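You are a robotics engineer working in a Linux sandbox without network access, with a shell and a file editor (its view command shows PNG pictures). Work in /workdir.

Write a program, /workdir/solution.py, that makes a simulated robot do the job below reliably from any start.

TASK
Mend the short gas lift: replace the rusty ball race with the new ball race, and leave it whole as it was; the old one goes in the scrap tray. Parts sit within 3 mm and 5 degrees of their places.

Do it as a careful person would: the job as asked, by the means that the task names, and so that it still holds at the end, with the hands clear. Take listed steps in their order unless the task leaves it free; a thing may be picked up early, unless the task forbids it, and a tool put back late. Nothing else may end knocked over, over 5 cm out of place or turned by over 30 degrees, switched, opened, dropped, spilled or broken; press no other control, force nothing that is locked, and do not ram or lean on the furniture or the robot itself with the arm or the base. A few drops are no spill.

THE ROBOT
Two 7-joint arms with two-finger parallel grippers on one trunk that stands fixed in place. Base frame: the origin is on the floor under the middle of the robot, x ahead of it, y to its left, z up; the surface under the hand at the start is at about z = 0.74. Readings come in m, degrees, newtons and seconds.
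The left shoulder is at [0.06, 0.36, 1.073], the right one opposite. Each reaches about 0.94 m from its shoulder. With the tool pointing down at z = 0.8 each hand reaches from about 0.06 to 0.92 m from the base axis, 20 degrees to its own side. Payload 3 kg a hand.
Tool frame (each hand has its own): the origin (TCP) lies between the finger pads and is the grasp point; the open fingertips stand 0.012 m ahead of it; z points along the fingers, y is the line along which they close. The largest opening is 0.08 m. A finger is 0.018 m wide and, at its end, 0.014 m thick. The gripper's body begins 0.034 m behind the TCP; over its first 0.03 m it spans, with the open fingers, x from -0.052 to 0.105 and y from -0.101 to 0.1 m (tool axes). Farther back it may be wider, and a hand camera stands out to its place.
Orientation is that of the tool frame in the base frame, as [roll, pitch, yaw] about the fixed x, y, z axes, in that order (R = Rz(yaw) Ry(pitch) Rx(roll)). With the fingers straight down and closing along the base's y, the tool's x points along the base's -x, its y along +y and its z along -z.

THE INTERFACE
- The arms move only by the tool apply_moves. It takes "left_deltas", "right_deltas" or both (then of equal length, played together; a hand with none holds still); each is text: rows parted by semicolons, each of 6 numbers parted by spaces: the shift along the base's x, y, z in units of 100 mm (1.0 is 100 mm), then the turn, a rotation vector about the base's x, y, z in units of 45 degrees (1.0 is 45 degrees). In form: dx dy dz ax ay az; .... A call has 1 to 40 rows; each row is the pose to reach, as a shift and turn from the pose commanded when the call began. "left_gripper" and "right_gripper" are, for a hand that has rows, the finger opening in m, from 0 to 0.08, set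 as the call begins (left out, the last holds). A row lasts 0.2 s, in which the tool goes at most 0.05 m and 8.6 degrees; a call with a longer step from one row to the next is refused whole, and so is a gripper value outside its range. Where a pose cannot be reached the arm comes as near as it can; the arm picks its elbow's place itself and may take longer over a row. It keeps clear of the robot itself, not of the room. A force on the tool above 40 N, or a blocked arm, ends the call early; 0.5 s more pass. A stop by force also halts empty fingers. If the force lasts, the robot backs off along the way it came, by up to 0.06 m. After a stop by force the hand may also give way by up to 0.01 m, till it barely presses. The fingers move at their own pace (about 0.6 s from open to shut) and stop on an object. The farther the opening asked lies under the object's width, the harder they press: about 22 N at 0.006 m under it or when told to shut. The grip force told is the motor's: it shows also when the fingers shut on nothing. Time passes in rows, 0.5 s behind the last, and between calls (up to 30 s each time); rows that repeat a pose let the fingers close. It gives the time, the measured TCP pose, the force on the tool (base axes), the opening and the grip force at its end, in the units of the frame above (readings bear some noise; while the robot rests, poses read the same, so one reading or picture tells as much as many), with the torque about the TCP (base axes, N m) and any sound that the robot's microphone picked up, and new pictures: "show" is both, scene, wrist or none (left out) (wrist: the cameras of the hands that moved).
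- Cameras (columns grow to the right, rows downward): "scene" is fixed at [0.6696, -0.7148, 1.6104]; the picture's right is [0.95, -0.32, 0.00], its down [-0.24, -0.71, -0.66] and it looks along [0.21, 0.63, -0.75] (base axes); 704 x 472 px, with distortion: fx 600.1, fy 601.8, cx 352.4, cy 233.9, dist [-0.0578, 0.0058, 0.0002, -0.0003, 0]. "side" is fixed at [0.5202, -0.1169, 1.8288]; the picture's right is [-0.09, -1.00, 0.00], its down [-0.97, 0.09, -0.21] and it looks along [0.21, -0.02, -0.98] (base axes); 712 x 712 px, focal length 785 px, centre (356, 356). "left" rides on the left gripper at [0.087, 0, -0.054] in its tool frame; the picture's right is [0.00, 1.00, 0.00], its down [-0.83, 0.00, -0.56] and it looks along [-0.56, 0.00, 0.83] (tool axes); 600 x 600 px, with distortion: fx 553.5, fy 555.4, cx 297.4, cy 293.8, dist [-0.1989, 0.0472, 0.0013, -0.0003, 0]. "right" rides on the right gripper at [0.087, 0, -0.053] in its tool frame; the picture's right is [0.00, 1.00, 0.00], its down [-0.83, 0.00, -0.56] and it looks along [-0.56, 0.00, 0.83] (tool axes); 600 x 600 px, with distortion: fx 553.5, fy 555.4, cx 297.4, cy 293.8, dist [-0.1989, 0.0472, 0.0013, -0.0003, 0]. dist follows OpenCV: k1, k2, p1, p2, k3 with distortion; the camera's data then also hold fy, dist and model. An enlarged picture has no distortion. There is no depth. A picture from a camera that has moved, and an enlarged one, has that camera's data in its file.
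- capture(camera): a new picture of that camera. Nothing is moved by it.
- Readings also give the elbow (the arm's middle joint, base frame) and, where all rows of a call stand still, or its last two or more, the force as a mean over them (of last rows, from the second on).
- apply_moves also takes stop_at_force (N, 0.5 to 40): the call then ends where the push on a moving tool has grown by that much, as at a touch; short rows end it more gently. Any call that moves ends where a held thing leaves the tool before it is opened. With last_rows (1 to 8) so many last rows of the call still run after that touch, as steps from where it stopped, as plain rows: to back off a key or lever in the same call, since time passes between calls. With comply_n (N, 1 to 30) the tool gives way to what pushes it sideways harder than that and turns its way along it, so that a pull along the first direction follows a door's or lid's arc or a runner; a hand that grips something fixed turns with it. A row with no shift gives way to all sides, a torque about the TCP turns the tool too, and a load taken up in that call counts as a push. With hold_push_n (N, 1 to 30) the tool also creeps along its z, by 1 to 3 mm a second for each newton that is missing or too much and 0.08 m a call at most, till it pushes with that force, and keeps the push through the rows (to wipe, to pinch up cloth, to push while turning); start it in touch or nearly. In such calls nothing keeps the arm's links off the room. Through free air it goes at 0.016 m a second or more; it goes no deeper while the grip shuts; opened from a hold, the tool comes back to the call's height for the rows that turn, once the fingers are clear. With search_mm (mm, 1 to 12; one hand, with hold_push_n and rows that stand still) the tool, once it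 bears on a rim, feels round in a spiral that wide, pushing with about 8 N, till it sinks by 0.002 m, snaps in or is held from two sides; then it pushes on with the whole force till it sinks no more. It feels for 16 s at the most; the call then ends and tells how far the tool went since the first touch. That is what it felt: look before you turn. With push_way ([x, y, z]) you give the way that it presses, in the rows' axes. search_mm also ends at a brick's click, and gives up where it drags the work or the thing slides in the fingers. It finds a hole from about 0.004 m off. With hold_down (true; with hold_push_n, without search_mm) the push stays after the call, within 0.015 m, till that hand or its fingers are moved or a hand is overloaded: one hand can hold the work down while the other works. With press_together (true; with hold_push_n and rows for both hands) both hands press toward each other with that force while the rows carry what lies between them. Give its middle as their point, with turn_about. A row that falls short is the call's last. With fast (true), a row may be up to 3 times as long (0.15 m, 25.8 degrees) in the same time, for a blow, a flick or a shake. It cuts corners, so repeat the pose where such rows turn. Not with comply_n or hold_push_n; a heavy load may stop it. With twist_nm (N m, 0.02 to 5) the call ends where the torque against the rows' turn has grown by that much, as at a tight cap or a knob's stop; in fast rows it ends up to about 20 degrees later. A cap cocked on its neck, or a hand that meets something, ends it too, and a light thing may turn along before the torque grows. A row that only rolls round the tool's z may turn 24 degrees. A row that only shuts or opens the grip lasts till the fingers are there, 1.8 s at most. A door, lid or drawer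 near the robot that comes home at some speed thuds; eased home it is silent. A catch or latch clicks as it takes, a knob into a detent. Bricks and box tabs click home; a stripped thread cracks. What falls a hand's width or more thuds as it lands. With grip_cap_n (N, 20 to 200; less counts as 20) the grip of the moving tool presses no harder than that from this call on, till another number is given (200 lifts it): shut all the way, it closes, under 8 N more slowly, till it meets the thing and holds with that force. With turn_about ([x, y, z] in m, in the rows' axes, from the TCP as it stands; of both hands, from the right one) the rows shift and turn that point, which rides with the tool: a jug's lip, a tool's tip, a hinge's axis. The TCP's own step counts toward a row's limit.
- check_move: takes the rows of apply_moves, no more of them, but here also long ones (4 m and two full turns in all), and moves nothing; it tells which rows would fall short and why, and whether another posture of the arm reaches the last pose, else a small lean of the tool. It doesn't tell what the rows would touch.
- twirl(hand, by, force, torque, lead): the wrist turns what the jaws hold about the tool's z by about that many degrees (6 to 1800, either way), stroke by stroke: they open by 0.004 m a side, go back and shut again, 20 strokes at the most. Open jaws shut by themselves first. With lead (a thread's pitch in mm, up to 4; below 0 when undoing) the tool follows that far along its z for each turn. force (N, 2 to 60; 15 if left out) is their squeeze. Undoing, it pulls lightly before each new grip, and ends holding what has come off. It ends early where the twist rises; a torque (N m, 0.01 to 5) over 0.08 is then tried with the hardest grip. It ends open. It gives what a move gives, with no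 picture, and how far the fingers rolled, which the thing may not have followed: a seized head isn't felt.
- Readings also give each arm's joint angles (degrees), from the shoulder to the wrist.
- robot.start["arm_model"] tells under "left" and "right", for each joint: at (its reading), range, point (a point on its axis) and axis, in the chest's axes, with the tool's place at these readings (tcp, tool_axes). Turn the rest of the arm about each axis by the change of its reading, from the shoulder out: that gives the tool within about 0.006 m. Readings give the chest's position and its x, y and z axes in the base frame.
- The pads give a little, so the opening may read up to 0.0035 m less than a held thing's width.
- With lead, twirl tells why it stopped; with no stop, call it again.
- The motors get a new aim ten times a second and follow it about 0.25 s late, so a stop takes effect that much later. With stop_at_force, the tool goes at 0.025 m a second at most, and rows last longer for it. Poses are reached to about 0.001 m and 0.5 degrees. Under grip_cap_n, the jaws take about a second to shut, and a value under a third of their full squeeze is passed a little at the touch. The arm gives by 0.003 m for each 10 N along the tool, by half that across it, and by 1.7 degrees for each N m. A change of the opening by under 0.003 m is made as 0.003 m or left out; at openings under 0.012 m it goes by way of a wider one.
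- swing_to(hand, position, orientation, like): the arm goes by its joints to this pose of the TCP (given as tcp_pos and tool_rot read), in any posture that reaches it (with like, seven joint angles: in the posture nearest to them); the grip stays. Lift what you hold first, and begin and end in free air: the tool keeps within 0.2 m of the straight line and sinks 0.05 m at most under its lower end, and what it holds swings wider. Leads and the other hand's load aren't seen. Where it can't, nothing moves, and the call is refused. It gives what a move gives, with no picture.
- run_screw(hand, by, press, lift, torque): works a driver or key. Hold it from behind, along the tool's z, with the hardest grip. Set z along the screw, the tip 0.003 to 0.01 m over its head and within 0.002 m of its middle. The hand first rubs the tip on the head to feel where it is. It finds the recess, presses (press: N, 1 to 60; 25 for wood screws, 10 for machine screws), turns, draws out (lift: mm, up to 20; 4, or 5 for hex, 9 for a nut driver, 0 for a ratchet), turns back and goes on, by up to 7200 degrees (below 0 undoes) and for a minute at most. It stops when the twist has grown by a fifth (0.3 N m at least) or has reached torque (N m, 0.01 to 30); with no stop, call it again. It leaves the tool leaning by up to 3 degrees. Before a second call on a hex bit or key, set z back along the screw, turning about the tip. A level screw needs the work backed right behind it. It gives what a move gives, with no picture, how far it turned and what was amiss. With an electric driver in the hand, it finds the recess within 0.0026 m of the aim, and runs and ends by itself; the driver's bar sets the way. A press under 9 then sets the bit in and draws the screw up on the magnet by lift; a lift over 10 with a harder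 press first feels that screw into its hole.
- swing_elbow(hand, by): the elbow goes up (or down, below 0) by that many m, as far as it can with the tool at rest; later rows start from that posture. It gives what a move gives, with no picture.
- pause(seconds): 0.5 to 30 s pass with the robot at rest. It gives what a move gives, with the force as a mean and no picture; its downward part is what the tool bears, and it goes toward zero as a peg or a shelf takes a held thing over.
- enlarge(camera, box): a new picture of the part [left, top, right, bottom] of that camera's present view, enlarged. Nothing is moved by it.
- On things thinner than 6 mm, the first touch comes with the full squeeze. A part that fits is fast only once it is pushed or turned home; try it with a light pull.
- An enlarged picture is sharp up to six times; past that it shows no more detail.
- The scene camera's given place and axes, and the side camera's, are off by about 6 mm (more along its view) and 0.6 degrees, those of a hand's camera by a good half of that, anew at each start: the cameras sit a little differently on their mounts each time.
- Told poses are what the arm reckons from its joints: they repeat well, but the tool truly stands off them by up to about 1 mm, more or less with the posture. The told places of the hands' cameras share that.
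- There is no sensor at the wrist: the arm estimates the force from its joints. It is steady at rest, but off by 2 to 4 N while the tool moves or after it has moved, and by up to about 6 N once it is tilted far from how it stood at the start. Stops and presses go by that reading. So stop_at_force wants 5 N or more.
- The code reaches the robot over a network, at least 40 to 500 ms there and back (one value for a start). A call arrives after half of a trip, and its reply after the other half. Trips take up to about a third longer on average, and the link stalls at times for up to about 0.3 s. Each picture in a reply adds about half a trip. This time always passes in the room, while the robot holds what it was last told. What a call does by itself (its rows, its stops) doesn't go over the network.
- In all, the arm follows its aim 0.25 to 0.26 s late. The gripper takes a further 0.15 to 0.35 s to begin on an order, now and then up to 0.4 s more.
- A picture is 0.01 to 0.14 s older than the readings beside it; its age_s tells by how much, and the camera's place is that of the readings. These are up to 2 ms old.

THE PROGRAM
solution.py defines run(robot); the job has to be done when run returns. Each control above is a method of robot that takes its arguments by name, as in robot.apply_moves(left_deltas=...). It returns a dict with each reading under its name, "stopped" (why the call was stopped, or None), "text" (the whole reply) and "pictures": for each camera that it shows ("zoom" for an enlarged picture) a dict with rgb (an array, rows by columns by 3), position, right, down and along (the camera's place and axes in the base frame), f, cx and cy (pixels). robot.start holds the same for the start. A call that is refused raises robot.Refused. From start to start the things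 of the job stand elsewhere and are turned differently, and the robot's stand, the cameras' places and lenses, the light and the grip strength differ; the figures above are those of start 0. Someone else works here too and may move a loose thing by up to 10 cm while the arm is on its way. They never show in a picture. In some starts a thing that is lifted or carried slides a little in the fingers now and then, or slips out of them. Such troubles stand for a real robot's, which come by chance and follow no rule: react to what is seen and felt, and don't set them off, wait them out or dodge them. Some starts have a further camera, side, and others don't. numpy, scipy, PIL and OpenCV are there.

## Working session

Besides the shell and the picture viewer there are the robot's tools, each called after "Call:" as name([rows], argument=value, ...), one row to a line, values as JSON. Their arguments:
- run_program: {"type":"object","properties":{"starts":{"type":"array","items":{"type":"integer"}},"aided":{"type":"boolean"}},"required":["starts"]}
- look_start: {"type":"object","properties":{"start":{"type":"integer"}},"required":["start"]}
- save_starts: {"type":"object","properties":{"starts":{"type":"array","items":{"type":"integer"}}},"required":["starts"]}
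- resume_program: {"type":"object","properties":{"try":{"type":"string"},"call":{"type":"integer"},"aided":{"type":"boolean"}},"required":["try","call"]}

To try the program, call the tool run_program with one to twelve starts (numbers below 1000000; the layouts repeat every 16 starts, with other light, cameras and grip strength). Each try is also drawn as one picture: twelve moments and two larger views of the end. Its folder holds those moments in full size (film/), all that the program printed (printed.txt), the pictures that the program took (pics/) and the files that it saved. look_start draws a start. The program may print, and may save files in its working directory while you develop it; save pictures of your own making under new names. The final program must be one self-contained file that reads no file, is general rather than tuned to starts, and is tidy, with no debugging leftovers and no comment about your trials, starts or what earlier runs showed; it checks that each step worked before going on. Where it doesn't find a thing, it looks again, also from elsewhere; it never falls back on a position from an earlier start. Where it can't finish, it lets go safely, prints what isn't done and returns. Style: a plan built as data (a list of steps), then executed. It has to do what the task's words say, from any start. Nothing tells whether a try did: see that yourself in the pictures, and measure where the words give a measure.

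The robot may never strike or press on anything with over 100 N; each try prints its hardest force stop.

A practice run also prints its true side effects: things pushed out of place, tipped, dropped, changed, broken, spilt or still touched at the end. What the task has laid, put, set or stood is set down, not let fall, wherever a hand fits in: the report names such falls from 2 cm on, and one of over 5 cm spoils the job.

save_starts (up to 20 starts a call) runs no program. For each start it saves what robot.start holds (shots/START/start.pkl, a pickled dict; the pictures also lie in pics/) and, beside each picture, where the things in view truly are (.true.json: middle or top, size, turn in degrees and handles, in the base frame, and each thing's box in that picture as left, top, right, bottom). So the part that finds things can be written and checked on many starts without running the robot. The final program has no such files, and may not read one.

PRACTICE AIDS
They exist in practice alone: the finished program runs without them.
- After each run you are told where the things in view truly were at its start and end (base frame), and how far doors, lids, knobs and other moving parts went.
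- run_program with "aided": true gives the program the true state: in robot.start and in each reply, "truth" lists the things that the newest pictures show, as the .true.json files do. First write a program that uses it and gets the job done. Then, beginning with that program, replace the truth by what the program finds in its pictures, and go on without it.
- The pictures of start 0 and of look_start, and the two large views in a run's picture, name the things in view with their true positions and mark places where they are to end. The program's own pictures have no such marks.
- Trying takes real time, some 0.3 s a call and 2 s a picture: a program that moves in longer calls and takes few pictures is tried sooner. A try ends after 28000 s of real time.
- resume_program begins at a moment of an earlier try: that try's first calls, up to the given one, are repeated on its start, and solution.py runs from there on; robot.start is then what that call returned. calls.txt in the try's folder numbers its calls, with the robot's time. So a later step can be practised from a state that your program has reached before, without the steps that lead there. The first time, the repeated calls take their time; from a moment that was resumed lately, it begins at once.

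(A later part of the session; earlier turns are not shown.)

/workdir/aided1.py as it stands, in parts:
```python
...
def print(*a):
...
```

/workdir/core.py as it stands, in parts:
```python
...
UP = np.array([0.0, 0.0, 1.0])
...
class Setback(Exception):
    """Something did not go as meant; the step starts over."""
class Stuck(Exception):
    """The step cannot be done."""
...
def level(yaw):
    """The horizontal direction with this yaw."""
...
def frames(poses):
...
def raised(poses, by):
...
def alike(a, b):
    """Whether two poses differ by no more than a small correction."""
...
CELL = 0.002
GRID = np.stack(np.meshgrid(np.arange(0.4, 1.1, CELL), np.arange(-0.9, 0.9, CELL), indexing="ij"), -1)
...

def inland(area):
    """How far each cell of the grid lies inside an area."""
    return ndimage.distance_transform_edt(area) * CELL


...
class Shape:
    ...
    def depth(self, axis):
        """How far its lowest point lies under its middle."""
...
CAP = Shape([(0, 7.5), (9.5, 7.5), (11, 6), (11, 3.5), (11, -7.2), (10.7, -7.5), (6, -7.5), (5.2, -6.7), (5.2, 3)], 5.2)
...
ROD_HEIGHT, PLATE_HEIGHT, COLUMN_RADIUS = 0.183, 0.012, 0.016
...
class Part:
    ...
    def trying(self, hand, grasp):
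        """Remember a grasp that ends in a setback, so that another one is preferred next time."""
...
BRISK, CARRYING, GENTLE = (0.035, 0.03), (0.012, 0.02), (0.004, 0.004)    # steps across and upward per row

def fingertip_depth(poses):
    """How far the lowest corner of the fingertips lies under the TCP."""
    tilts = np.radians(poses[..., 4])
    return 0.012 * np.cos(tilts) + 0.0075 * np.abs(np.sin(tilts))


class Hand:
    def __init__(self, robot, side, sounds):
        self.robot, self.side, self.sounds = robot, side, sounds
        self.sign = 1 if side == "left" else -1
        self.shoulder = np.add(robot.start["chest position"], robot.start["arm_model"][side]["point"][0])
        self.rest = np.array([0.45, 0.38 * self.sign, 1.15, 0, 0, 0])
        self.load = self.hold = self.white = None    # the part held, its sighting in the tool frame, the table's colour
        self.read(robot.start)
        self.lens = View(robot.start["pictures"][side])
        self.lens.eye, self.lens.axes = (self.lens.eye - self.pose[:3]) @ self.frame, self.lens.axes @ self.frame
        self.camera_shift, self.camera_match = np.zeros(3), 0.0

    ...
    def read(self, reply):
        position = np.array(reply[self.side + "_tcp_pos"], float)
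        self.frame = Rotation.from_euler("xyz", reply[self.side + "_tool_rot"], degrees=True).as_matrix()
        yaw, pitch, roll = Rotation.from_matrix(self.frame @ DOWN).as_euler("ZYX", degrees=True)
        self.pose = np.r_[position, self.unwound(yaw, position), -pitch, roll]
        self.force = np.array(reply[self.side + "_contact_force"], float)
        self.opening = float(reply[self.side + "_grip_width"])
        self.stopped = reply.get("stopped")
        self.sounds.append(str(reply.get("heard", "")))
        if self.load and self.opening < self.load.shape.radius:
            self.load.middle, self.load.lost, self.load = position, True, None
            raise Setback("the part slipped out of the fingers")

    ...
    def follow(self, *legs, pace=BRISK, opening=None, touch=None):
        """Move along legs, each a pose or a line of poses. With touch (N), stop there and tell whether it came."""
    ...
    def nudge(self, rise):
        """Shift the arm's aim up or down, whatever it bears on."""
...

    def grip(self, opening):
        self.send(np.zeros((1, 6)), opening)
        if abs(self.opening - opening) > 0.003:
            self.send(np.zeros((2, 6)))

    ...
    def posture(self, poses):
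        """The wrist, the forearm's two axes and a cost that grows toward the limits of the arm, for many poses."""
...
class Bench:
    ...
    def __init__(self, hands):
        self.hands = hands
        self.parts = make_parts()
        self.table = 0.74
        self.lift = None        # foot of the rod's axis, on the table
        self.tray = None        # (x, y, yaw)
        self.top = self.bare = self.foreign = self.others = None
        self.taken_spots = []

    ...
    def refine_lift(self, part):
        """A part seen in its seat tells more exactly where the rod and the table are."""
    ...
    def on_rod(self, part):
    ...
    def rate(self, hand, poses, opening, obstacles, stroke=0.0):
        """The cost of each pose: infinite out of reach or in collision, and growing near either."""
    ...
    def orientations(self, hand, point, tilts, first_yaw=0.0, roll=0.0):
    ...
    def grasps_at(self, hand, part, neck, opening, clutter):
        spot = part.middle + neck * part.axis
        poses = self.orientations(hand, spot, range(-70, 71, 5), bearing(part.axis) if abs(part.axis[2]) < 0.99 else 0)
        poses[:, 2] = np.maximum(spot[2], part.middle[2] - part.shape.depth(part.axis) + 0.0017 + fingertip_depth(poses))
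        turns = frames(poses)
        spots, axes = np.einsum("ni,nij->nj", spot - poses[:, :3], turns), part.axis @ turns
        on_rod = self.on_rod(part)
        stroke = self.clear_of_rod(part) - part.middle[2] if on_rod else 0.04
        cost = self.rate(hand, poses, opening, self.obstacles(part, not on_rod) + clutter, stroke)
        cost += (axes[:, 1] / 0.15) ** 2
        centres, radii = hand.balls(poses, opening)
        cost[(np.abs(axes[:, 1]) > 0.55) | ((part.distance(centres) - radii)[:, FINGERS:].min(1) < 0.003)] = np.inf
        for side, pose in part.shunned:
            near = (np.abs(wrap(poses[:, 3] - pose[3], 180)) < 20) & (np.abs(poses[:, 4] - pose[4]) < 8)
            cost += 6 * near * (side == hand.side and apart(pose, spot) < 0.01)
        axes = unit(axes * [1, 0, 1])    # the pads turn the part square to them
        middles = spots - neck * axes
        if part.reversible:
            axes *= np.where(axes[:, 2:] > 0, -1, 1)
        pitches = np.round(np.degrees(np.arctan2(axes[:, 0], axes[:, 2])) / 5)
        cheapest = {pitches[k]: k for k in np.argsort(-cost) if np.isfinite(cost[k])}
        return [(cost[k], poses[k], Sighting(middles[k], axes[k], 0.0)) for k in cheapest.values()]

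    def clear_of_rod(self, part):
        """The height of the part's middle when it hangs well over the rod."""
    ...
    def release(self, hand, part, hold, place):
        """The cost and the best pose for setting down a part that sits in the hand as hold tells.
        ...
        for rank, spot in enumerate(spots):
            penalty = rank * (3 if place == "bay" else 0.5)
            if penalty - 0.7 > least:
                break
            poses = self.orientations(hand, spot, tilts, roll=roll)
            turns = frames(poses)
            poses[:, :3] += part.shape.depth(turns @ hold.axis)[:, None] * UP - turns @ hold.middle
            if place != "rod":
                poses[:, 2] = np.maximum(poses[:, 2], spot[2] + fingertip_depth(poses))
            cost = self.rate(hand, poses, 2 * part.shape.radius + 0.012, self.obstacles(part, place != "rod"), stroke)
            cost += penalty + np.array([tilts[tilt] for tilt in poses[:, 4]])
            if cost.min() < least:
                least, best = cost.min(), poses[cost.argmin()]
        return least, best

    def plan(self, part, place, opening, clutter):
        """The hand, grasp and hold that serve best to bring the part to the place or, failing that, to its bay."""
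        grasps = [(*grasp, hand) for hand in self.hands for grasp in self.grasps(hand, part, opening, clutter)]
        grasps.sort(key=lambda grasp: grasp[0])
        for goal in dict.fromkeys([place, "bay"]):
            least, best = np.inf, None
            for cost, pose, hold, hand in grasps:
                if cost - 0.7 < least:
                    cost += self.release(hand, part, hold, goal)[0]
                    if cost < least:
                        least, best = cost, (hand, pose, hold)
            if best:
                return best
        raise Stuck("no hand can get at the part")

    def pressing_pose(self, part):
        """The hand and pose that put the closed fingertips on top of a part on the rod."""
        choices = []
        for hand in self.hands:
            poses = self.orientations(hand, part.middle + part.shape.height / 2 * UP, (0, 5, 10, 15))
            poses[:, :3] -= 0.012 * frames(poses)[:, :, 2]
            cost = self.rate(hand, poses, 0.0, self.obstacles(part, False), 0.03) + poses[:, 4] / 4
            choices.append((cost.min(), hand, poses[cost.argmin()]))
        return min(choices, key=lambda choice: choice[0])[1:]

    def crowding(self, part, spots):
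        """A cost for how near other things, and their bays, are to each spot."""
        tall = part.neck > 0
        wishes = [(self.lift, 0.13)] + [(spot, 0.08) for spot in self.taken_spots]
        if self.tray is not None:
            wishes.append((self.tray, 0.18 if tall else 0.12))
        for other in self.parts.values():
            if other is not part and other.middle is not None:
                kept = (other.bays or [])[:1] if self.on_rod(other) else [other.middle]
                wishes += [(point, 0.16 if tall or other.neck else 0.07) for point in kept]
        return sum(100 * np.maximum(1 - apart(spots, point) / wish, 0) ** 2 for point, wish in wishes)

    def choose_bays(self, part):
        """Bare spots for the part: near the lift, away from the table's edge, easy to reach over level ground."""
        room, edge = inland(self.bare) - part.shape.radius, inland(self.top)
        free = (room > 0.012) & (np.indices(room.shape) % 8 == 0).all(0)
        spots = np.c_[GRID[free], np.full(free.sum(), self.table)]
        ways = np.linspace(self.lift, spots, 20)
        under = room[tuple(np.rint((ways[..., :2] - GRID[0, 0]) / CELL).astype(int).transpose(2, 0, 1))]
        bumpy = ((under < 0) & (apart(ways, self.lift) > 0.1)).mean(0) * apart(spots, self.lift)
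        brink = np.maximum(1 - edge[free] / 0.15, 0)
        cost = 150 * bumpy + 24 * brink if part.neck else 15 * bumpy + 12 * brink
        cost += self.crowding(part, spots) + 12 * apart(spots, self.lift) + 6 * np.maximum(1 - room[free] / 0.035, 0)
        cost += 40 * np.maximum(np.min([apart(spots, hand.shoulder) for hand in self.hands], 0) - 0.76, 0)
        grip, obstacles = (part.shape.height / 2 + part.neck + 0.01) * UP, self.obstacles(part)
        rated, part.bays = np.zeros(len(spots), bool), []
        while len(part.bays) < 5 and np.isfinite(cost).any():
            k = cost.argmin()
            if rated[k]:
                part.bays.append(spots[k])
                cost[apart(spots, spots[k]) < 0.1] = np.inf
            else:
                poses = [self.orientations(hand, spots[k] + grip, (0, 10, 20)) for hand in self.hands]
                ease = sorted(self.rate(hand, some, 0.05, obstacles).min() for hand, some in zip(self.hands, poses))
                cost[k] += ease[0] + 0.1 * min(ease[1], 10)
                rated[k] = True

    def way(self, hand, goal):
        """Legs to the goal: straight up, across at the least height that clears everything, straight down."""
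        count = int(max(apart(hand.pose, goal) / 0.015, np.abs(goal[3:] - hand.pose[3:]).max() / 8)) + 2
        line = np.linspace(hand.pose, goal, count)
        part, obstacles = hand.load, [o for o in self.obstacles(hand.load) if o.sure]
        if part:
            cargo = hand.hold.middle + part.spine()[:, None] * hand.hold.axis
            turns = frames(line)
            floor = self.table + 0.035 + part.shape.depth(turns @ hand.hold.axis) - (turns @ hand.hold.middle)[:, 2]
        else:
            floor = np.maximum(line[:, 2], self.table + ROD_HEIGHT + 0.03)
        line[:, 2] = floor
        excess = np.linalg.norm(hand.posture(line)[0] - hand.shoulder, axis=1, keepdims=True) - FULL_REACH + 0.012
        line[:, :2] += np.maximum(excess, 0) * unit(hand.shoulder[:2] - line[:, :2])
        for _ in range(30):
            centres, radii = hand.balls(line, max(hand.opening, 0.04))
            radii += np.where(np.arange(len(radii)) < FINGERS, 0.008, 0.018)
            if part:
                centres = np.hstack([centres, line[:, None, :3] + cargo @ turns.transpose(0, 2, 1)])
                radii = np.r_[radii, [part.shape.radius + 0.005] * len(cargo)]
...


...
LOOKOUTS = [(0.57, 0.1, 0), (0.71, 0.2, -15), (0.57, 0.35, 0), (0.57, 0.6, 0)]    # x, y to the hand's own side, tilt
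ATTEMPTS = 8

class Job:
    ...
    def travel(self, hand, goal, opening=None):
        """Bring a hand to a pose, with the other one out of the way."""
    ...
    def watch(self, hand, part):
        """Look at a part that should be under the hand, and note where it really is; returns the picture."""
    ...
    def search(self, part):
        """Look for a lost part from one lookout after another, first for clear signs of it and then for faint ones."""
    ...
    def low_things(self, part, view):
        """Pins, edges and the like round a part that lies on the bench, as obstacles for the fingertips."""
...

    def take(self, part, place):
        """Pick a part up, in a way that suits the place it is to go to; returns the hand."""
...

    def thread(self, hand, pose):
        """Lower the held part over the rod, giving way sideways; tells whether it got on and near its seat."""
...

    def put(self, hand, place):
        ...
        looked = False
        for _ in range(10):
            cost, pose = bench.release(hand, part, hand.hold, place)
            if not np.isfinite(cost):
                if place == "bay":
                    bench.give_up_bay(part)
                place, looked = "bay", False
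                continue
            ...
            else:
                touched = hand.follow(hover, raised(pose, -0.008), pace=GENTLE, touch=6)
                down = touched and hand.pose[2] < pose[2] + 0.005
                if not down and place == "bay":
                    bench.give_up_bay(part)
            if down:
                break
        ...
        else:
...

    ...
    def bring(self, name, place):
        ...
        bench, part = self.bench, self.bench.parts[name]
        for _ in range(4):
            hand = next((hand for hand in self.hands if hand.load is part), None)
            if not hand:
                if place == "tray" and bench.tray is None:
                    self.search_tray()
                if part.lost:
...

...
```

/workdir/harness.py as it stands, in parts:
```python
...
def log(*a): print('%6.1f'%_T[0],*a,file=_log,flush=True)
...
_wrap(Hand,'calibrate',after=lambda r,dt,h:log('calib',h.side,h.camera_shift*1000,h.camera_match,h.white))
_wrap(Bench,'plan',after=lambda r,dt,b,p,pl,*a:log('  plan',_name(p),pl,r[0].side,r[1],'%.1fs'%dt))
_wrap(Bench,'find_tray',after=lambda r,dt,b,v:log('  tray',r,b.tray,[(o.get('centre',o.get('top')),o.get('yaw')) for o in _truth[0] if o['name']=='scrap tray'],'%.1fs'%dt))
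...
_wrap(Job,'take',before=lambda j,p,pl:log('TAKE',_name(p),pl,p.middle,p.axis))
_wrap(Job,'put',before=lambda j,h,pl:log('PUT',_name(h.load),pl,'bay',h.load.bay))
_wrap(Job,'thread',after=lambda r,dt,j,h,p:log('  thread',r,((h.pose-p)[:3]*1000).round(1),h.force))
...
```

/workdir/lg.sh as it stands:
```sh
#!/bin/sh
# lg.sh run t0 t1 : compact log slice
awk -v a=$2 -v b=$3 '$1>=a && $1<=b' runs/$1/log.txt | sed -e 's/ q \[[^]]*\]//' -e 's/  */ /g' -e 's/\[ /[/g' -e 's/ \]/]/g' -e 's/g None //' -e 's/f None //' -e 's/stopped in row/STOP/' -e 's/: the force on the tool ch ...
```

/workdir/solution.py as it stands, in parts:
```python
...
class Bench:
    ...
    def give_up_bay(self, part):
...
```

```bash
cd /workdir && cat vw.py; for r in runs/011_*; do python3 - "$r" <<'E'
import re,sys
import numpy as np
L=open(sys.argv[1]+'/log.txt').read().splitlines()
q=[(l.split()[0],l.split()[1],list(map(int,re.search(r' q \[([^\]]*)\]',l).group(1).split()))) for l in L if ' q [' in l]
a=np.array([x[2] for x in q]); print(sys.argv[1],a.min(0),a.max(0), next(((t,s) for t,s,j in q if abs(j[0])>90 or abs(j[2])>80),None))
E
done
```

```text
# dev: load views from views.pkl
import pickle,cv2,numpy as np
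from core import *
from mont import mont
np.set_printoptions(suppress=True,precision=4,linewidth=200)
def views(run):
    out=[]
    for d in pickle.load(open(f'runs/{run}/views.pkl','rb')):
        v=View.__new__(View); v.rgb=cv2.imdecode(d['jpg'],1).astype(np.float32); v.fields={}
        for k in('eye','axes','focal','centre','dist','white','truth','pose','side','t','fits'): setattr(v,k,d[k])
        out.append(v)
    return out
def bgr(v): return np.ascontiguousarray(v.rgb[:,:,::-1]).astype(np.uint8)
def draw(v,im=None,least=0):
    im=bgr(v) if im is None else im
    for nm,m0,a0,m,a,s in v.fits:
        if s<least: continue
        P,_,W=globals()[nm].outline(v.eye,m[None],a[None])
        for u in v.pixels(P[0][W[0]>0]): cv2.circle(im,(int(round(u[0])),int(round(u[1]))),1,(0,255,0) if s>GOOD_MATCH else (0,0,255),-1)
    return im
if __name__=='__main__':
    import sys
    V=views(sys.argv[1]); ids=[int(k) for k in sys.argv[2:]]
    cv2.imwrite('v/a.png',mont([draw(V[k]) for k in ids],min(len(ids),3 if len(ids)<7 else 4),(520,520) if len(ids)<7 else (400,400),[f'v{k} t{V[k].t:.0f}' for k in ids]))
runs/011_start102 [ -41  -37  -32   62  -30   16 -146] [ 36  64  54 137  30 100  63] None
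runs/011_start103 [-27 -32 -16  30 -25  30 -95] [ 31  68  46 137  11  98  85] None
runs/011_start104 [-15 -31 -11  60 -11  51 -26] [ 26  52  15 137   1  97  28] None
runs/011_start105 [-17 -31 -16  31 -26  31 -80] [ 26  74  33 137  52 124 105] None
runs/011_start106 [-17 -31 -17  44 -19  25 -26] [ 20  80  38 137  58  98  63] None
runs/011_start107 [-16 -31 -17  26 -16  37 -26] [ 25  70  24 137   2 122  41] None
runs/011_start108 [-15 -31 -15  62 -12  58 -26] [ 20  40  22 137   2  98  39] None
runs/011_start109 [-23 -32 -11  25 -36  31 -53] [ 23  71  43 137   9  98  50] None
runs/011_start110 [-21 -31 -18  61 -19  32 -26] [ 22  62  29 137   5  98  41] None
runs/011_start111 [-19 -32 -11  25 -22  30 -32] [ 22  76  37 137   7 130  43] None
runs/011_start112 [-18 -30 -16  58 -19  30 -26] [ 18  62  19 137  38  98  67] None
runs/011_start113 [ -43  -88 -142   28  -80   -3 -187] [164  79  66 137  66 121 102] ('332.1', 'r')
```

```bash
cd /workdir && awk '$1>=234 && $1<=345' runs/011_start113/log.txt | grep -v "fit v" | sed -e 's/  */ /g' -e 's/\[ /[/g' -e 's/ \]/]/g' | cut -c1-210 | head -50; ./lg.sh 011_start106 113 171 200 | head -50
```

```text
 234.8 r n 24 g 0.08 f None [0.7101 -0.1997 1.1009] [-180. -15. -180.] F [-1.2, -0.1, -0.5] w 0.0797 q [-2 36 23 62 -9 98 19] 
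 234.8 suspect v33 0.308 [0.724 -0.088 0.7468]
 234.8 suspect v33 0.304 [0.762 -0.262 0.7468]
 234.8 suspect v33 0.219 [0.692 -0.248 0.7468]
 234.8 found upper washer [0.7216 -0.0948 0.7602] [0.55 0.84 0.] 2s
 234.8 TAKE upper washer bay [0.7216 -0.0948 0.7602] [0.5494 0.8356 0.0021]
 234.8 plan upper washer bay right [0.7216 -0.0948 0.7617 236.6758 -50. 0.] 0.1s
 247.6 r n 40 g 0.0382 f None [0.7221 -0.0953 0.9525] [180. -50. 56.] F [0.6, 0.2, -1.3] w 0.0384 q [-43 64 66 109 -64 11 -186] 
 249.8 r n 6 g 0.0382 f None [0.7212 -0.0942 0.8022] [-180. -50. 57.] F [0.8, 0.7, -1.3] w 0.0384 q [-33 75 51 100 -72 0 -186] 
 249.8 plan upper washer bay right [0.7217 -0.0942 0.7624 236.6758 -50. 0.] 0.2s
 254.4 r n 12 g None f 7 [0.7215 -0.0942 0.7625] [180. -50. 57.] F [-0.6, 0.4, 2.8] w 0.0384 q [-30 79 48 96 -73 -3 -187] 
 256.0 r n 1 g 0.0 f None [0.7216 -0.0946 0.7625] [180. -50. 57.] F [-0.5, -0.1, 2.3] w 0.0247 q [-30 79 48 96 -73 -3 -187] 
 257.4 r n 2 g None f None [0.7216 -0.0945 0.7625] [180. -50. 57.] F [-0.6, -0.2, 2.6] w 0.0247 q [-30 79 48 96 -73 -3 -187] 
 259.4 r n 5 g None f None [0.7215 -0.0935 0.7974] [180. -50. 57.] F [-0.3, 0.9, -1.4] w 0.0247 q [-32 75 50 99 -72 -1 -186] 
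 259.4 PUT upper washer bay bay [0.72 -0.324 0.7398]
 269.5 r n 40 g None f None [0.7194 -0.2702 0.7868] [-179. 5. -158.] F [-0.4, 0.2, -0.9] w 0.0247 q [46 54 -43 100 52 42 -44] 
 273.1 r n 13 g None f None [0.7191 -0.3231 0.7826] [-178. 22. 135.] F [-0.4, 0.8, -1.9] w 0.0247 q [59 67 -56 104 60 33 22] 
 279.1 r n 20 g None f None [0.72 -0.3252 0.7824] [-178. 22. -105.] F [0.5, 0.3, -0.2] w 0.0247 q [26 47 -28 101 64 46 -118] 
 283.1 r n 12 g None f 6 [0.719 -0.3261 0.7555] [-178. 22. -105.] F [1.3, 0.3, -0.9] w 0.0247 q [24 50 -26 100 66 43 -121] stopped in row 10 (right hand): the force on the tool changed by as much as was asked; 
 284.4 r n 2 g None f None [0.7185 -0.3263 0.782] [-178. 22. -105.] F [0.3, -0.6, -2.0] w 0.0247 q [25 47 -27 101 64 44 -119] 
 290.4 r n 23 g None f None [0.6231 -0.1023 0.7819] [-179. 22. -90.] F [-1.1, 0.7, -0.2] w 0.0247 q [42 40 -20 112 63 36 -116] 
 294.4 r n 12 g None f 6 [0.6221 -0.1024 0.7555] [-178. 22. -90.] F [0.2, -1.0, -0.9] w 0.0247 q [41 43 -18 110 65 33 -119] stopped in row 10 (right hand): the force on the tool changed by as much as was asked;
 295.8 r n 2 g None f None [0.6227 -0.1025 0.7823] [-178. 22. -90.] F [0.3, 0.4, -1.8] w 0.0247 q [42 39 -19 112 62 34 -116] 
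 299.9 r n 13 g None f None [0.6225 -0.2301 0.7828] [-178. 22. -90.] F [-0.2, 1.9, -0.5] w 0.0247 q [32 36 -22 118 63 38 -129] 
 303.9 r n 12 g None f 6 [0.6231 -0.2305 0.7557] [-178. 22. -90.] F [-0.6, -1.3, 0.0] w 0.0247 q [32 40 -21 116 66 38 -132] stopped in row 10 (right hand): the force on the tool changed by as much as was asked;
 305.3 r n 2 g None f None [0.6225 -0.2296 0.7816] [-178. 22. -90.] F [-0.5, 0.2, -1.3] w 0.0247 q [33 36 -22 118 63 38 -129] 
 310.6 r n 20 g None f None [0.7977 -0.3408 0.7826] [-178. 22. -120.] F [0.0, 0.1, -1.3] w 0.0247 q [21 56 -27 84 62 44 -99] 
 315.7 r n 15 g None f None [0.7993 -0.3425 0.7757] [-169. 17. 165.] F [-1.4, -0.5, -1.2] w 0.0247 q [46 73 -54 84 54 40 -2] 
 315.7 SETBACK the part would not go down
 315.7 PUT upper washer bay bay [0.8 -0.34 0.74]
 321.6 r n 13 g None f None [0.7992 -0.3408 0.7826] [-178. 22. -135.] F [-0.5, 0.2, -1.0] w 0.0 q [24 56 -29 86 65 39 -86] stopped in row 13 (right hand): the held thing left the tool; the commanded pose is now
 321.6 SETBACK the part slipped out of the fingers
 323.1 r n 1 g 0.01 f None [0.7993 -0.3408 0.7826] [-178. 22. -135.] F [-0.8, 0.1, -1.2] w 0.0101 q [24 57 -29 86 65 39 -86] 
 324.9 r n 4 g None f None [0.7996 -0.3407 0.8223] [-178. 22. -135.] F [-1.0, -0.1, -2.9] w 0.0101 q [25 52 -31 89 62 41 -84] 
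 324.9 SEARCH upper washer [0.7992 -0.3408 0.7826]
 332.1 r n 16 g 0.08 f None [0.5699 -0.3498 1.1002] [180. 0. 180.] F [0.2, -0.1, -0.9] w 0.0799 q [106 24 -112 122 24 69 -17] 
 332.1 suspect v44 0.536 [0.772 -0.364 0.7468]
 332.1 suspect v44 0.373 [0.75 -0.274 0.7468]
 332.1 suspect v44 0.250 [0.674 -0.266 0.7468]
 332.1 found upper washer [0.7785 -0.363 0.7435] [0. 0. 1.] 1s
 332.1 TAKE upper washer bay [0.7785 -0.363 0.7435] [0. 0. 1.]
 332.1 plan upper washer bay right [0.7785 -0.363 0.7537 -30. 0. 0.] 0.0s
 338.7 r n 15 g 0.0382 f None [0.7783 -0.3634 0.7935] [-180. 0. 150.] F [-1.2, -0.6, -1.1] w 0.0379 q [33 64 -46 80 50 58 6] 
 338.7 plan upper washer bay right [0.7772 -0.3637 0.7539 -30. 0. 0.] 0.0s
 343.2 r n 12 g None f 7 [0.777 -0.3636 0.7543] [-180. 0. 150.] F [-0.5, 0.0, -0.1] w 0.0379 q [31 67 -43 79 51 55 6] 
 344.8 r n 1 g 0.0 f None [0.777 -0.3636 0.7544] [-180. 0. 150.] F [-0.4, 0.1, -0.2] w 0.0254 q [32 67 -43 79 51 55 6] 
 113.8 r n 7 g 0.08 [0.57 -0.1003 1.0999] [-180. -0. 180.] F [-0.3, -0.4, 0.1] w 0.0799 
 113.8 suspect v20 0.595 [0.884 0.166 0.7568]
 113.8 fit v21 TUBE [0.8263 0.1272 0.7917] [-0.37 -0.2 0.91] m 0.19 d [-16.2 -11. -6.3] col [0. -0. -0.72] 0.5s
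 113.8 fit v21 TUBE [0.8525 0.1181 0.7961] [0.31 -0.04 -0.95] m 0.21 d [10. -20.2 -1.8] col [0.01 -0.02 -0.65] 0.4s
 113.8 fit v21 TUBE [0.9029 0.1672 0.7771] [0.97 0.22 -0.07] m 0.40 d [32.4 10.3 6.9] col [0.02 -0.02 -1.04] TRUE outer tube err [-14.1 -7.8 12.1] tilt 90 0.4s
 113.8 fit v21 TUBE [0.9018 0.1668 0.7776] [0.97 0.23 -0.08] m 0.39 d [31.3 9.8 7.4] col [0.02 -0.02 -1.04] TRUE outer tube err [-15.2 -8.2 12.6] tilt 90 0.4s
 113.8 fit v21 TUBE [0.896 0.188 0.7733] [0.8 0.6 -0.01] m 0.20 d [25.6 31.1 3.2] col [0.05 -0.05 -0.92] 0.4s
 113.8 fit v21 TUBE [0.8979 0.1664 0.7787] [-0.18 0.93 0.32] m 0.22 d [27.4 9.4 8.5] col [0.04 -0.04 -0.63] 0.4s
 113.8 fit v21 TUBE [0.8972 0.1661 0.7791] [-0.18 0.93 0.32] m 0.22 d [26.7 9.1 8.9] col [0.04 -0.04 -0.63] 0.4s
 113.8 fit v21 TUBE [0.9006 0.1537 0.7695] [-0.77 0.53 -0.35] m 0.18 d [30.1 -3.2 -0.7] col [0.01 -0.01 -0.97] 0.4s
 113.8 fit v21 TUBE [0.9029 0.1676 0.7765] [-0.97 -0.22 0.05] m 0.34 d [32.4 10.6 6.3] col [0.02 -0.01 -1.04] 0.4s
 113.8 fit v21 TUBE [0.903 0.171 0.7707] [-0.96 -0.26 0.14] m 0.33 d [32.5 14. 0.5] col [0.03 -0.02 -1.03] 0.4s
 113.8 fit v21 TUBE [0.8845 0.1848 0.7793] [-0.73 -0.66 0.18] m 0.20 d [14. 27.8 9.1] col [0.05 -0.07 -0.95] 0.4s
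 113.8 fit v21 TUBE [0.8827 0.1872 0.7793] [0.33 -0.92 -0.21] m 0.19 d [12.2 30.2 9.1] col [0.04 -0.04 -0.96] 0.4s
 113.8 fit v21 TUBE [0.8727 0.131 0.7687] [0.28 -0.88 -0.38] m 0.18 d [2.3 -26. -1.4] col [0. -0.01 -0.39] 0.4s
 113.8 fit v21 TUBE [0.8924 0.1479 0.7695] [0.95 -0.11 -0.29] m 0.19 d [22. -9.1 -0.7] col [0.01 -0.01 -0.89] 0.4s
 113.8 suspect v20 0.289 [0.954 0.174 0.7568]
 113.8 fit v22 TUBE [0.8964 0.1633 0.7889] [0.1 -0.39 0.92] m 0.26 d [-8.9 17.9 -9.1] col [0.02 -0.01 -1.06] 0.5s
 113.8 fit v22 TUBE [0.8864 0.1572 0.7979] [-0.04 0.38 -0.92] m 0.28 d [-18.8 11.8 -0.] col [0.02 -0.01 -1.06] 0.4s
 113.8 fit v22 TUBE [0.9187 0.1779 0.7638] [0.98 0.21 -0.05] m 0.48 d [-19.4 13.2 -6.4] col [0.03 -0.02 -1.06] TRUE outer tube err [1.7 2.9 -1.2] tilt 90 0.5s
 113.8 fit v22 TUBE [0.9191 0.1782 0.7633] [0.98 0.21 -0.05] m 0.48 d [-19. 13.5 -6.9] col [0.03 -0.02 -1.06] TRUE outer tube err [2.1 3.2 -1.7] tilt 90 0.4s
 113.8 fit v22 TUBE [0.9226 0.196 0.7674] [0.52 0.74 -0.44] m 0.22 d [-15.5 31.3 -2.8] col [0.07 -0.11 -0.95] 0.4s
 113.8 fit v22 TUBE [0.9087 0.1685 0.7765] [-0.2 0.93 0.3] m 0.25 d [-29.5 3.8 6.3] col [0.05 -0.08 -0.53] 0.5s
 113.8 fit v22 TUBE [0.9122 0.1703 0.7732] [-0.2 0.93 0.3] m 0.26 d [-26. 5.6 3.] col [0.05 -0.08 -0.53] 0.5s
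 113.8 fit v22 TUBE [0.9233 0.1618 0.7634] [-0.99 0.15 -0.04] m 0.17 d [-14.9 -2.9 -6.8] col [0.01 -0.02 -1.03] 0.4s
 113.8 fit v22 TUBE [0.9201 0.1779 0.7644] [-0.98 -0.18 -0.01] m 0.60 d [-18. 13.2 -5.8] col [0.02 -0.01 -1.06] TRUE outer tube err [3.1 2.9 -0.6] tilt 90 0.4s
 113.8 fit v22 TUBE [0.9205 0.1782 0.764] [-0.98 -0.18 -0.01] m 0.60 d [-17.6 13.5 -6.2] col [0.03 -0.01 -1.06] TRUE outer tube err [3.5 3.2 -1.] tilt 90 0.4s
 113.8 fit v22 TUBE [0.9191 0.1762 0.7704] [-0.18 -0.97 0.16] m 0.15 d [-19. 11.5 0.3] col [0.06 -0.08 -0.59] 0.5s
 113.8 fit v22 TUBE [0.9125 0.1689 0.7778] [0.2 -0.93 -0.3] m 0.20 d [-25.6 4.2 7.7] col [0.05 -0.07 -0.48] 0.4s
 113.8 fit v22 TUBE [0.946 0.1518 0.7611] [0.31 -0.89 -0.34] m 0.16 d [7.9 -12.9 -9.1] col [0.01 -0.02 -0.56] 0.4s
 113.8 fit v22 TUBE [0.9264 0.1538 0.7611] [0.98 -0.19 0.01] m 0.20 d [-11.7 -10.9 -9.1] col [0.01 -0.02 -0.89] 0.4s
 113.8 suspect v20 0.266 [0.72 -0.13 0.7568]
 113.8 found tube [0.9205 0.1782 0.764] [-0.98 -0.18 -0.01] 12s
 113.8 TAKE tube bay [0.9205 0.1782 0.764] [-0.9829 -0.1842 -0.0077]
 113.8 plan tube bay left [0.8763 0.17 0.7636 -4.3866 25. 0.] 0.0s
 129.8 r n 11 [0.4493 -0.3802 1.1499] [180. 0. 180.] F [-0.4, -0.2, -0.4] w 0.0799 
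 135.0 l n 20 g 0.0679 [0.8761 0.17 0.8031] [180. 25. 176.] F [-0.2, 4.1, 0.2] w 0.068 
 135.0 fit v23 TUBE [0.9192 0.1757 0.7654] [-0.98 -0.18 -0.01] m 0.64 d [-1.4 -2.5 1.4] col [0.04 -0.02 -1.43] TRUE outer tube err [2.2 0.7 0.4] tilt 90 0.5s
 135.0 plan tube bay left [0.875 0.1675 0.765 -4.3866 25. 0.] 0.1s
 138.9 l n 12 f 7 [0.8754 0.1673 0.7657] [180. 25. 176.] F [2.1, 2.8, 0.5] w 0.068 
 140.7 l n 1 g 0.0 [0.8753 0.1675 0.7653] [-180. 25. 176.] F [1.8, 2.7, 0.8] w 0.0494 
 141.8 l n 2 [0.8753 0.1675 0.7654] [180. 25. 176.] F [1.5, 2.5, 0.5] w 0.0494 
 143.4 l n 5 [0.8752 0.1679 0.8005] [180. 25. 176.] F [0.8, 2.3, -1.5] w 0.0494 
 143.4 PUT tube bay bay [0.8 -0.132 0.74]
 143.4 fit v24 TUBE [0.9259 0.1704 0.7948] [-0.99 -0.06 0.12] m 0.39 d [6.5 -5.9 -5.9] col [0.07 -0.08 -1.7] TRUE outer tube err [0.9 7.4 -5.2] tilt 90 0.5s
 143.4 fit v24 TUBE [0.9202 0.1712 0.7752] [-0.86 -0.07 0.5] m 0.28 d [6.5 -5.5 -3.7] col [0.06 -0.07 -1.68] 0.4s
 143.4 fit v24 TUBE [0.92 0.1712 0.8164] [-0.95 -0.06 -0.3] m 0.21 d [6.5 -5.5 -5.9] col [0.07 -0.08 -1.71] 0.4s
 143.4 fit v24 TUBE [0.9043 0.1737 0.7622] [-0.67 -0.11 0.74] m 0.17 d [6.5 -4.2 -0.7] col [0.04 -0.06 -1.55] 0.4s
 143.4 fit v24 TUBE [0.9027 0.1718 0.8405] [-0.62 -0.07 -0.79] m 0.15 d [5.1 -6.1 2.3] col [0.07 -0.09 -1.73] 0.4s
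 153.9 l n 37 [0.8033 -0.1293 0.8736] [-152. -65. -105.] F [1.9, 1.1, 1.9] w 0.0494 
```

```bash
cd /workdir && python3 - <<'E'
s=open('core.py').read()
def rep(a,b,n=1):
    global s
    assert s.count(a)==n,(s.count(a),a)
    s=s.replace(a,b)

# joints / unwinding
rep('''        self.read(robot.start)
        self.lens''','''        self.read(robot.start)
        self.easy_joints = self.joints
        self.lens''')
rep('''        self.stopped = reply.get("stopped")
''','''        self.joints = list(reply[self.side + "_joint angles"])
        self.stopped = reply.get("stopped")
''')
rep('''    def grip(self, opening):
''','''    def straighten(self):
        """If the upper arm has wound itself far round, rise and swing to rest in an easy posture."""
        if abs(self.joints[2]) > (90 if self.load else 45):
            self.nudge(max(1.05 - self.pose[2], 0.01))
            self.read(self.robot.swing_to(hand=self.side, position=self.rest[:3].tolist(), orientation=[180, 0, 180],
                                          like=self.easy_joints))

    def grip(self, opening):
''')

# plan returns None
rep('''            if best:
                return best
        raise Stuck("no hand can get at the part")

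    def pressing_pose(self, part):
        """The hand and pose that put the closed fingertips on top of a part on the rod."""
        choices = []
        for hand in self.hands:
            poses = self.orientations(hand, part.middle + part.shape.height / 2 * UP, (0, 5, 10, 15))
            poses[:, :3] -= 0.012 * frames(poses)[:, :, 2]
            cost = self.rate(hand, poses, 0.0, self.obstacles(part, False), 0.03) + poses[:, 4] / 4
            choices.append((cost.min(), hand, poses[cost.argmin()]))
        return min(choices, key=lambda choice: choice[0])[1:]
''','''            if best:
                return best
        return None

    def pressing_pose(self, part):
        """The hand and pose that put the closed fingertips on top of a part."""
        choices, obstacles = [], self.obstacles(part, not self.on_rod(part))
        for hand in self.hands:
            poses = self.orientations(hand, part.middle + part.shape.depth(part.axis) * UP, range(-60, 61, 5))
            poses[:, 2] += fingertip_depth(poses)
            poses[:, :2] -= 0.012 * frames(poses)[:, :2, 2] - 0.0075 * np.sign(poses[:, 4:5]) * frames(poses)[:, :2, 0] * -1
            cost = self.rate(hand, poses, 0.0, obstacles, 0.03) + np.abs(poses[:, 4]) / 4
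            choices.append((cost.min(), hand, poses[cost.argmin()]))
        cost, hand, pose = min(choices, key=lambda choice: choice[0])
        if not np.isfinite(cost):
            raise Stuck("no hand can get at the part")
        return hand, pose

    def drag_shift(self, hand, part, pose):
        """The shift that draws a part under the fingertips best toward open ground."""
        shifts = 0.05 * np.array([np.r_[level(yaw), 0, 0, 0] for yaw in range(0, 360, 20)])
        ends = part.middle + shifts[:, :3]
        cost = self.crowding(part, ends) - 600 * np.minimum(inland(self.bare), 0.04)[cells(ends)]
        for share in (0.5, 1):
            cost += self.rate(hand, pose + share * shifts, 0.0, self.obstacles(part), 0.03)
        return shifts[cost.argmin()]
''')
rep('''        under = room[tuple(np.rint((ways[..., :2] - GRID[0, 0]) / CELL).astype(int).transpose(2, 0, 1))]
        bumpy = ((under < 0) &''','''        bumpy = ((room[cells(ways)] < 0) &''')
rep('''def inland(area):''','''def cells(points):
    """The indices of the grid's cells under these points."""
    indices = np.clip(np.rint((points[..., :2] - GRID[0, 0]) / CELL), 0, np.subtract(GRID.shape[:2], 1))
    return tuple(np.moveaxis(indices.astype(int), -1, 0))


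def inland(area):''')
open('core.py','w').write(s)
E
python3 - <<'E'
import sys; sys.path.insert(0,'/workdir')
from core import *
np.set_printoptions(suppress=True,precision=3)
print(frames(np.array([0,0,0,0,30,0.])))
E
grep -n "pressing_pose" -A3 /workdir/core_v2.py | head; grep -h -A12 "STEP press" /workdir/runs/010_start*/log.txt | cut -c1-200 | head -40
```

```text
[[-0.866  0.     0.5  ]
 [ 0.     1.     0.   ]
 [-0.5    0.    -0.866]]
699:    def pressing_pose(self, part):
700-        """The hand and pose that put the closed fingertips on top of a part on the rod."""
701-        choices = []
702-        for hand in self.hands:
--
1083:        hand, pose = bench.pressing_pose(part)
1084-        self.travel(hand, raised(pose, 0.025))
1085-        hand.grip(0)
1086-        hand.follow(raised(pose, -0.004), pace=GENTLE, touch=10)
 435.0 ==== STEP press ('cap',)
 436.5   r n 1 g None f None [ 0.6652 -0.1253  0.9647] [-180.    0. -165.] F [1.5, -0.1, 1.3] w 0.0342 q [ 11  24  12 102  -6  54  10]   
 437.8   r n 1 g 0.0 f None [ 0.6648 -0.1254  0.9654] [ 180.   -0. -165.] F [0.4, -0.3, 0.9] w 0.0 q [ 11  24  12 102  -6  55   9]   
 440.5   r n 8 g None f 10 [ 0.6661 -0.1244  0.9411] [-180.    0. -165.] F [1.7, 0.2, 0.4] w 0.0 q [ 11  26  11 103  -6  52  10] stopped in row 8 (right hand): the force on the tool changed by as much
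 441.4   r n 1 g None f None [ 0.6662 -0.1244  0.941 ] [-180.    0. -165.] F [-0.1, -0.1, 5.6] w 0.0 q [ 11  26  11 103  -6  51  10]   
 442.2   r n 1 g None f None [ 0.6662 -0.1245  0.9409] [-180.    0. -165.] F [-2.2, -1.2, 11.1] w 0.0 q [ 11  26  11 103  -6  51  10]   
 443.1   r n 1 g None f None [ 0.6663 -0.1245  0.9408] [-180.    0. -165.] F [-4.2, -2.0, 16.5] w 0.0 q [ 11  26  11 103  -6  51  10]   
 444.0   r n 1 g None f None [ 0.6662 -0.1246  0.9407] [-180.    0. -165.] F [-3.2, -2.2, 21.7] w 0.0 q [ 11  26  11 103  -6  51  10]   
 444.9   r n 1 g None f None [ 0.6659 -0.1248  0.9397] [-180.    0. -165.] F [-10.3, -4.5, 28.3] w 0.0 q [ 11  26  11 103  -6  51  10]  snap 
 446.5   r n 5 g None f None [ 0.6656 -0.1251  0.9706] [-180.    0. -165.] F [1.2, -0.8, -1.4] w 0.0 q [ 11  24  12 102  -6  55  10]   
 447.8   r n 1 g 0.04 f None [ 0.6657 -0.125   0.9705] [-180.    0. -165.] F [1.1, -0.9, -1.3] w 0.04 q [ 11  24  12 102  -6  55  10]   
 447.8     fit v72 CAP [ 0.6658 -0.1249  0.92  ] [0. 0. 1.] m 0.68 d [ 0.2  0.1 -1. ] col [ 0.82 -0.13 -0.91] TRUE retaining cap err [ 0.8  0.1 -0. ] tilt 0 0.3s
 447.8 ==== STEP recheck ('rusty race', 'tray')
--
 351.5 ==== STEP press ('cap',)
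 353.1   r n 1 g None f None [ 0.6656 -0.0253  0.9664] [ 180.   -0. -180.] F [-0.7, 0.1, -3.1] w 0.0337 q [21 31 10 90 -6 60 32]   
 354.6   r n 1 g 0.0 f None [ 0.6655 -0.0252  0.9662] [ 180.   -0. -180.] F [-0.7, 0.2, -3.0] w 0.0 q [21 31 10 90 -6 60 32]   
 357.4   r n 8 g None f 10 [ 0.6661 -0.0255  0.9413] [-180.    0.  180.] F [0.0, -0.5, 0.0] w 0.0 q [21 33  9 91 -6 56 33] stopped in row 8 (right hand): the force on the tool changed by as much as wa
 358.3   r n 1 g None f None [ 0.6662 -0.0255  0.9412] [-180.    0.  180.] F [-1.2, -1.2, 4.3] w 0.0 q [21 33  9 91 -6 56 33]   
 359.2   r n 1 g None f None [ 0.6662 -0.0255  0.9411] [-180.    0.  180.] F [-3.5, -2.6, 9.6] w 0.0 q [21 33  9 91 -6 56 33]   
 360.1   r n 1 g None f None [ 0.6662 -0.0255  0.941 ] [180.   0. 180.] F [-5.3, -3.8, 14.7] w 0.0 q [21 33  9 91 -6 56 33]   
 361.1   r n 1 g None f None [ 0.6658 -0.0255  0.9401] [-180.    0.  180.] F [-7.0, -5.0, 19.2] w 0.0 q [21 33  9 91 -6 56 33]  snap 
 362.8   r n 5 g None f None [ 0.6663 -0.0253  0.9712] [-180.    0.  180.] F [-0.5, 0.0, -1.5] w 0.0 q [21 31 10 90 -6 60 32]   
 364.1   r n 1 g 0.04 f None [ 0.6663 -0.0252  0.9711] [-180.    0.  180.] F [-0.7, -0.1, -1.5] w 0.0401 q [21 31 10 90 -6 60 32]   
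 364.1     fit v53 CAP [ 0.6654 -0.0251  0.9205] [0. 0. 1.] m 0.70 d [-0.1  0.  -1.3] col [ 0.87 -0.12 -0.91] TRUE retaining cap err [ 0.4 -0.1  0.5] tilt 0 0.3s
 364.1 ==== STEP recheck ('rusty race', 'tray')
 368.3   r n 14 g None f None [ 0.4486 -0.3806  1.1498] [ 180.    0. -180.] F [-0.3, 1.7, -0.6] w 0.0401 q [  3 -31  -5 137  -3  73  -1]   
--
 777.3 ==== STEP press ('cap',)
 779.0   r n 1 g None f None [ 0.6666 -0.0254  0.9653] [ 180.    0. -150.] F [-0.1, 1.8, 0.5] w 0.0342 q [-114  -42  132   89   33   65  -20]   
 780.4   r n 1 g 0.0 f None [ 0.6665 -0.0251  0.9653] [ 180.    0. -150.] F [0.0, 1.8, 0.5] w 0.0 q [-114  -42  132   89   33   65  -19]   
 782.9   r n 8 g None f 10 [ 0.6654 -0.0247  0.9411] [-180.   -0. -150.] F [0.8, 0.5, 1.7] w 0.0 q [-114  -44  132   90   35   63  -20] stopped in row 8 (right hand): the force on the tool changed by 
 783.8   r n 1 g None f None [ 0.6657 -0.0246  0.941 ] [-180.    0. -150.] F [-0.2, 0.1, 6.9] w 0.0 q [-114  -44  132   90   35   63  -20]   
 784.8   r n 1 g None f None [ 0.6658 -0.0249  0.9408] [-180.    0. -150.] F [-0.9, 0.8, 12.1] w 0.0 q [-114  -44  132   90   35   62  -20]   
 785.8   r n 1 g None f None [ 0.6658 -0.0249  0.9407] [-180.    0. -150.] F [-4.7, -1.6, 18.4] w 0.0 q [-114  -44  132   90   35   63  -20]   
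 786.7   r n 1 g None f None [ 0.6658 -0.0249  0.9406] [-180.    0. -150.] F [-6.3, -2.3, 23.8] w 0.0 q [-114  -44  132   90   35   63  -20]   
 787.7   r n 1 g None f None [ 0.6657 -0.0248  0.9397] [-180.    0. -150.] F [-8.3, -2.8, 27.8] w 0.0 q [-114  -44  132   90   35   63  -20]  snap 
 789.5   r n 5 g None f None [ 0.6652 -0.0248  0.9717] [-180.   -0. -150.] F [2.1, 1.2, 0.1] w 0.0 q [-113  -42  130   88   34   66  -20]   
 791.1   r n 1 g 0.04 f None [ 0.6652 -0.0249  0.9715] [-180.   -0. -150.] F [1.9, 1.3, -0.9] w 0.0399 q [-113  -42  130   88   34   66  -20]   
 791.1     fit v98 CAP [ 0.666  -0.0252  0.9202] [0. 0. 1.] m 0.65 d [ 0.3 -0.  -1. ] col [ 0.94 -0.13 -0.82] TRUE retaining cap err [ 1.  -0.2  0.2] tilt 0 0.3s
```

```bash
cd /workdir && python3 - <<'E'
s=open('core.py').read()
def rep(a,b,n=1):
    global s
    assert s.count(a)==n,(s.count(a),a)
    s=s.replace(a,b)
rep('''def fingertip_depth(poses):
    """How far the lowest corner of the fingertips lies under the TCP."""
    tilts = np.radians(poses[..., 4])
    return 0.012 * np.cos(tilts) + 0.0075 * np.abs(np.sin(tilts))
''','''def fingertip(poses):
    """The way from the TCP to the lowest edge of the fingertips."""
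    turns = frames(poses)
    return 0.012 * turns[..., 2] + 0.0075 * np.sign(np.round(poses[..., 4:5])) * turns[..., 0]
''')
rep("+ 0.0017 + fingertip_depth(poses))","+ 0.0017 - fingertip(poses)[:, 2])")
rep("spot[2] + fingertip_depth(poses))","spot[2] - fingertip(poses)[:, 2])")
rep('''            poses[:, 2] += fingertip_depth(poses)
            poses[:, :2] -= 0.012 * frames(poses)[:, :2, 2] - 0.0075 * np.sign(poses[:, 4:5]) * frames(poses)[:, :2, 0] * -1
''','''            poses[:, :3] -= fingertip(poses)
''')

a=s.index('    def take(self, part, place):'); b=s.index('    def thread(self, hand, pose):')
s=s[:a]+'''    def approach(self, part, place):
        """Hover over the best grasp till a look from there confirms it; returns hand, grasp and hold, if there is any."""
        bench, clutter, looked = self.bench, [], None
        for _ in range(6):
            on_rod = bench.on_rod(part)
            opening = 2 * part.shape.radius + (0.018 if on_rod or part.neck else 0.011)
            choice = bench.plan(part, place, opening, clutter)
            if not choice:
                return None
            hand, grasp, _ = choice
            hover = raised(grasp, max(0.04, (bench.table + ROD_HEIGHT + 0.03 - grasp[2]) * on_rod))
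            if looked is hand and alike(hand.pose, hover):
                return choice
            with part.trying(hand, grasp):
                self.travel(hand, hover, opening)
            view, looked = self.watch(hand, part), hand
            if bench.on_rod(part):
                bench.refine_lift(part)
            else:
                clutter = clutter or self.low_things(part, view)
        raise Setback("the part does not keep still")

    def drag(self, part):
        """Draw a part that cannot be grasped where it lies toward open ground, under the closed fingertips."""
        hand, pose = self.bench.pressing_pose(part)
        self.travel(hand, raised(pose, 0.04), 0.04)
        self.watch(hand, part)
        hand, pose = self.bench.pressing_pose(part)
        shift = self.bench.drag_shift(hand, part, pose)
        self.travel(hand, raised(pose, 0.04))
        hand.grip(0)
        hand.follow(raised(pose, 0.04), raised(pose, -0.008), pace=GENTLE, touch=6)
        hand.follow(raised(hand.pose, -0.002), raised(hand.pose, -0.002) + shift, pace=GENTLE, touch=20)
        part.middle, part.shunned = part.middle + (hand.pose - pose)[:3] * [1, 1, 0], []
        hand.nudge(0.045)
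        hand.grip(0.04)
        self.watch(hand, part)

    def take(self, part, place):
        """Pick a part up, in a way that suits the place it is to go to; returns the hand."""
        bench, width = self.bench, 2 * part.shape.radius
        on_rod = bench.on_rod(part)
        choice = self.approach(part, place) if on_rod or len(part.shunned) < 3 else None
        if not choice:
            if on_rod:
                raise Stuck("no hand can get at the part")
            self.drag(part)
            raise Setback("the part lay where it could not be grasped")
        hand, grasp, hold = choice
        with part.trying(hand, grasp):
            if hand.follow(np.r_[grasp[:2], hand.pose[2], grasp[3:]], grasp, pace=GENTLE, touch=7):
                hand.follow(raised(hand.pose, 0.0005))
                short = hand.pose[2] - grasp[2]
                over_middle = (hand.pose[:3] + fingertip(hand.pose) - part.middle)[2]
                if short > 0.003 and (on_rod or over_middle > 0.002):
                    raise Setback("a finger met something")
                hold.middle -= short * UP @ hand.frame
            hand.grip(0)
            if not width - 0.0045 < hand.opening < width + 0.0025:
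                raise Setback("the fingers did not close on the part")
        hand.load, hand.hold, part.lost, part.shunned = part, hold, True, []
        rise = bench.clear_of_rod(part) - part.middle[2] if on_rod else 0.035
        hand.follow(raised(hand.pose, rise), pace=(0.002, 0.002) if on_rod and part.shape is CAP else (0.008, 0.008))
        return hand

'''+s[b:]

rep('''        for _ in range(10):
            cost, pose = bench.release(hand, part, hand.hold, place)
            if not np.isfinite(cost):
                if place == "bay":
                    bench.give_up_bay(part)
''','''        for turn in range(10):
            cost, pose = bench.release(hand, part, hand.hold, place)
            if not np.isfinite(cost):
                if place == "bay":
                    bench.give_up(part, part.bays)
''')
rep('''                touched = hand.follow(hover, raised(pose, -0.008), pace=GENTLE, touch=6)
                down = touched and hand.pose[2] < pose[2] + 0.005
                if not down and place == "bay":
                    bench.give_up_bay(part)
''','''                doubt = 0.005 + 0.001 * turn
                touched = hand.follow(hover, raised(pose, -doubt - 0.002), pace=GENTLE, touch=6)
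                down = touched and hand.pose[2] < pose[2] + doubt
                if not down and place == "bay":
                    bench.give_up(part, [pose[:3]])
''')
rep('''    def way(self, hand, goal):''','''    def give_up(self, part, spots):
        """Choose other bays for the part, away from these spots."""
        self.bad_spots += spots
        self.choose_bays(part)

    def way(self, hand, goal):''')
s=s.replace('taken_spots','bad_spots')
rep('''        for _ in range(4):
            hand = next((hand for hand in self.hands if hand.load is part), None)
''','''        for _ in range(4):
            for hand in self.hands:
                hand.straighten()
            hand = next((hand for hand in self.hands if hand.load is part), None)
''')
rep("ATTEMPTS = 8","ATTEMPTS = 12")
open('core.py','w').write(s)
E
sed -i 's/h.load.bay)/h.load.bays[0])/' harness.py && sed -i "s/_wrap(Bench,'plan',after=lambda r,dt,b,p,pl,\*a:log('  plan',_name(p),pl,r\[0\].side,r\[1\],'%.1fs'%dt))/_wrap(Bench,'plan',after=lambda r,dt,b,p,pl,*a:log('  plan',_name(p),pl,r and r[0].side,r and r[1],'%.1fs'%dt))\n_wrap(Job,'drag',before=lambda j,p:note('DRAG',_name(p),p.middle,p.axis.round(2)),after=lambda r,dt,j,p:note('dragged',p.middle,p.axis.round(2)))/" harness.py && grep -n "drag\|'plan'" harness.py | cut -c1-150; python3 -c "import core"; grep -h "fit v" runs/010_start*/log.txt | wc -l
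```

```text
45:_wrap(Bench,'plan',after=lambda r,dt,b,p,pl,*a:log('  plan',_name(p),pl,r and r[0].side,r and r[1],'%.1fs'%dt))
46:_wrap(Job,'drag',before=lambda j,p:note('DRAG',_name(p),p.middle,p.axis.round(2)),after=lambda r,dt,j,p:note('dragged',p.middle,p.axis.round(2)))
708
```

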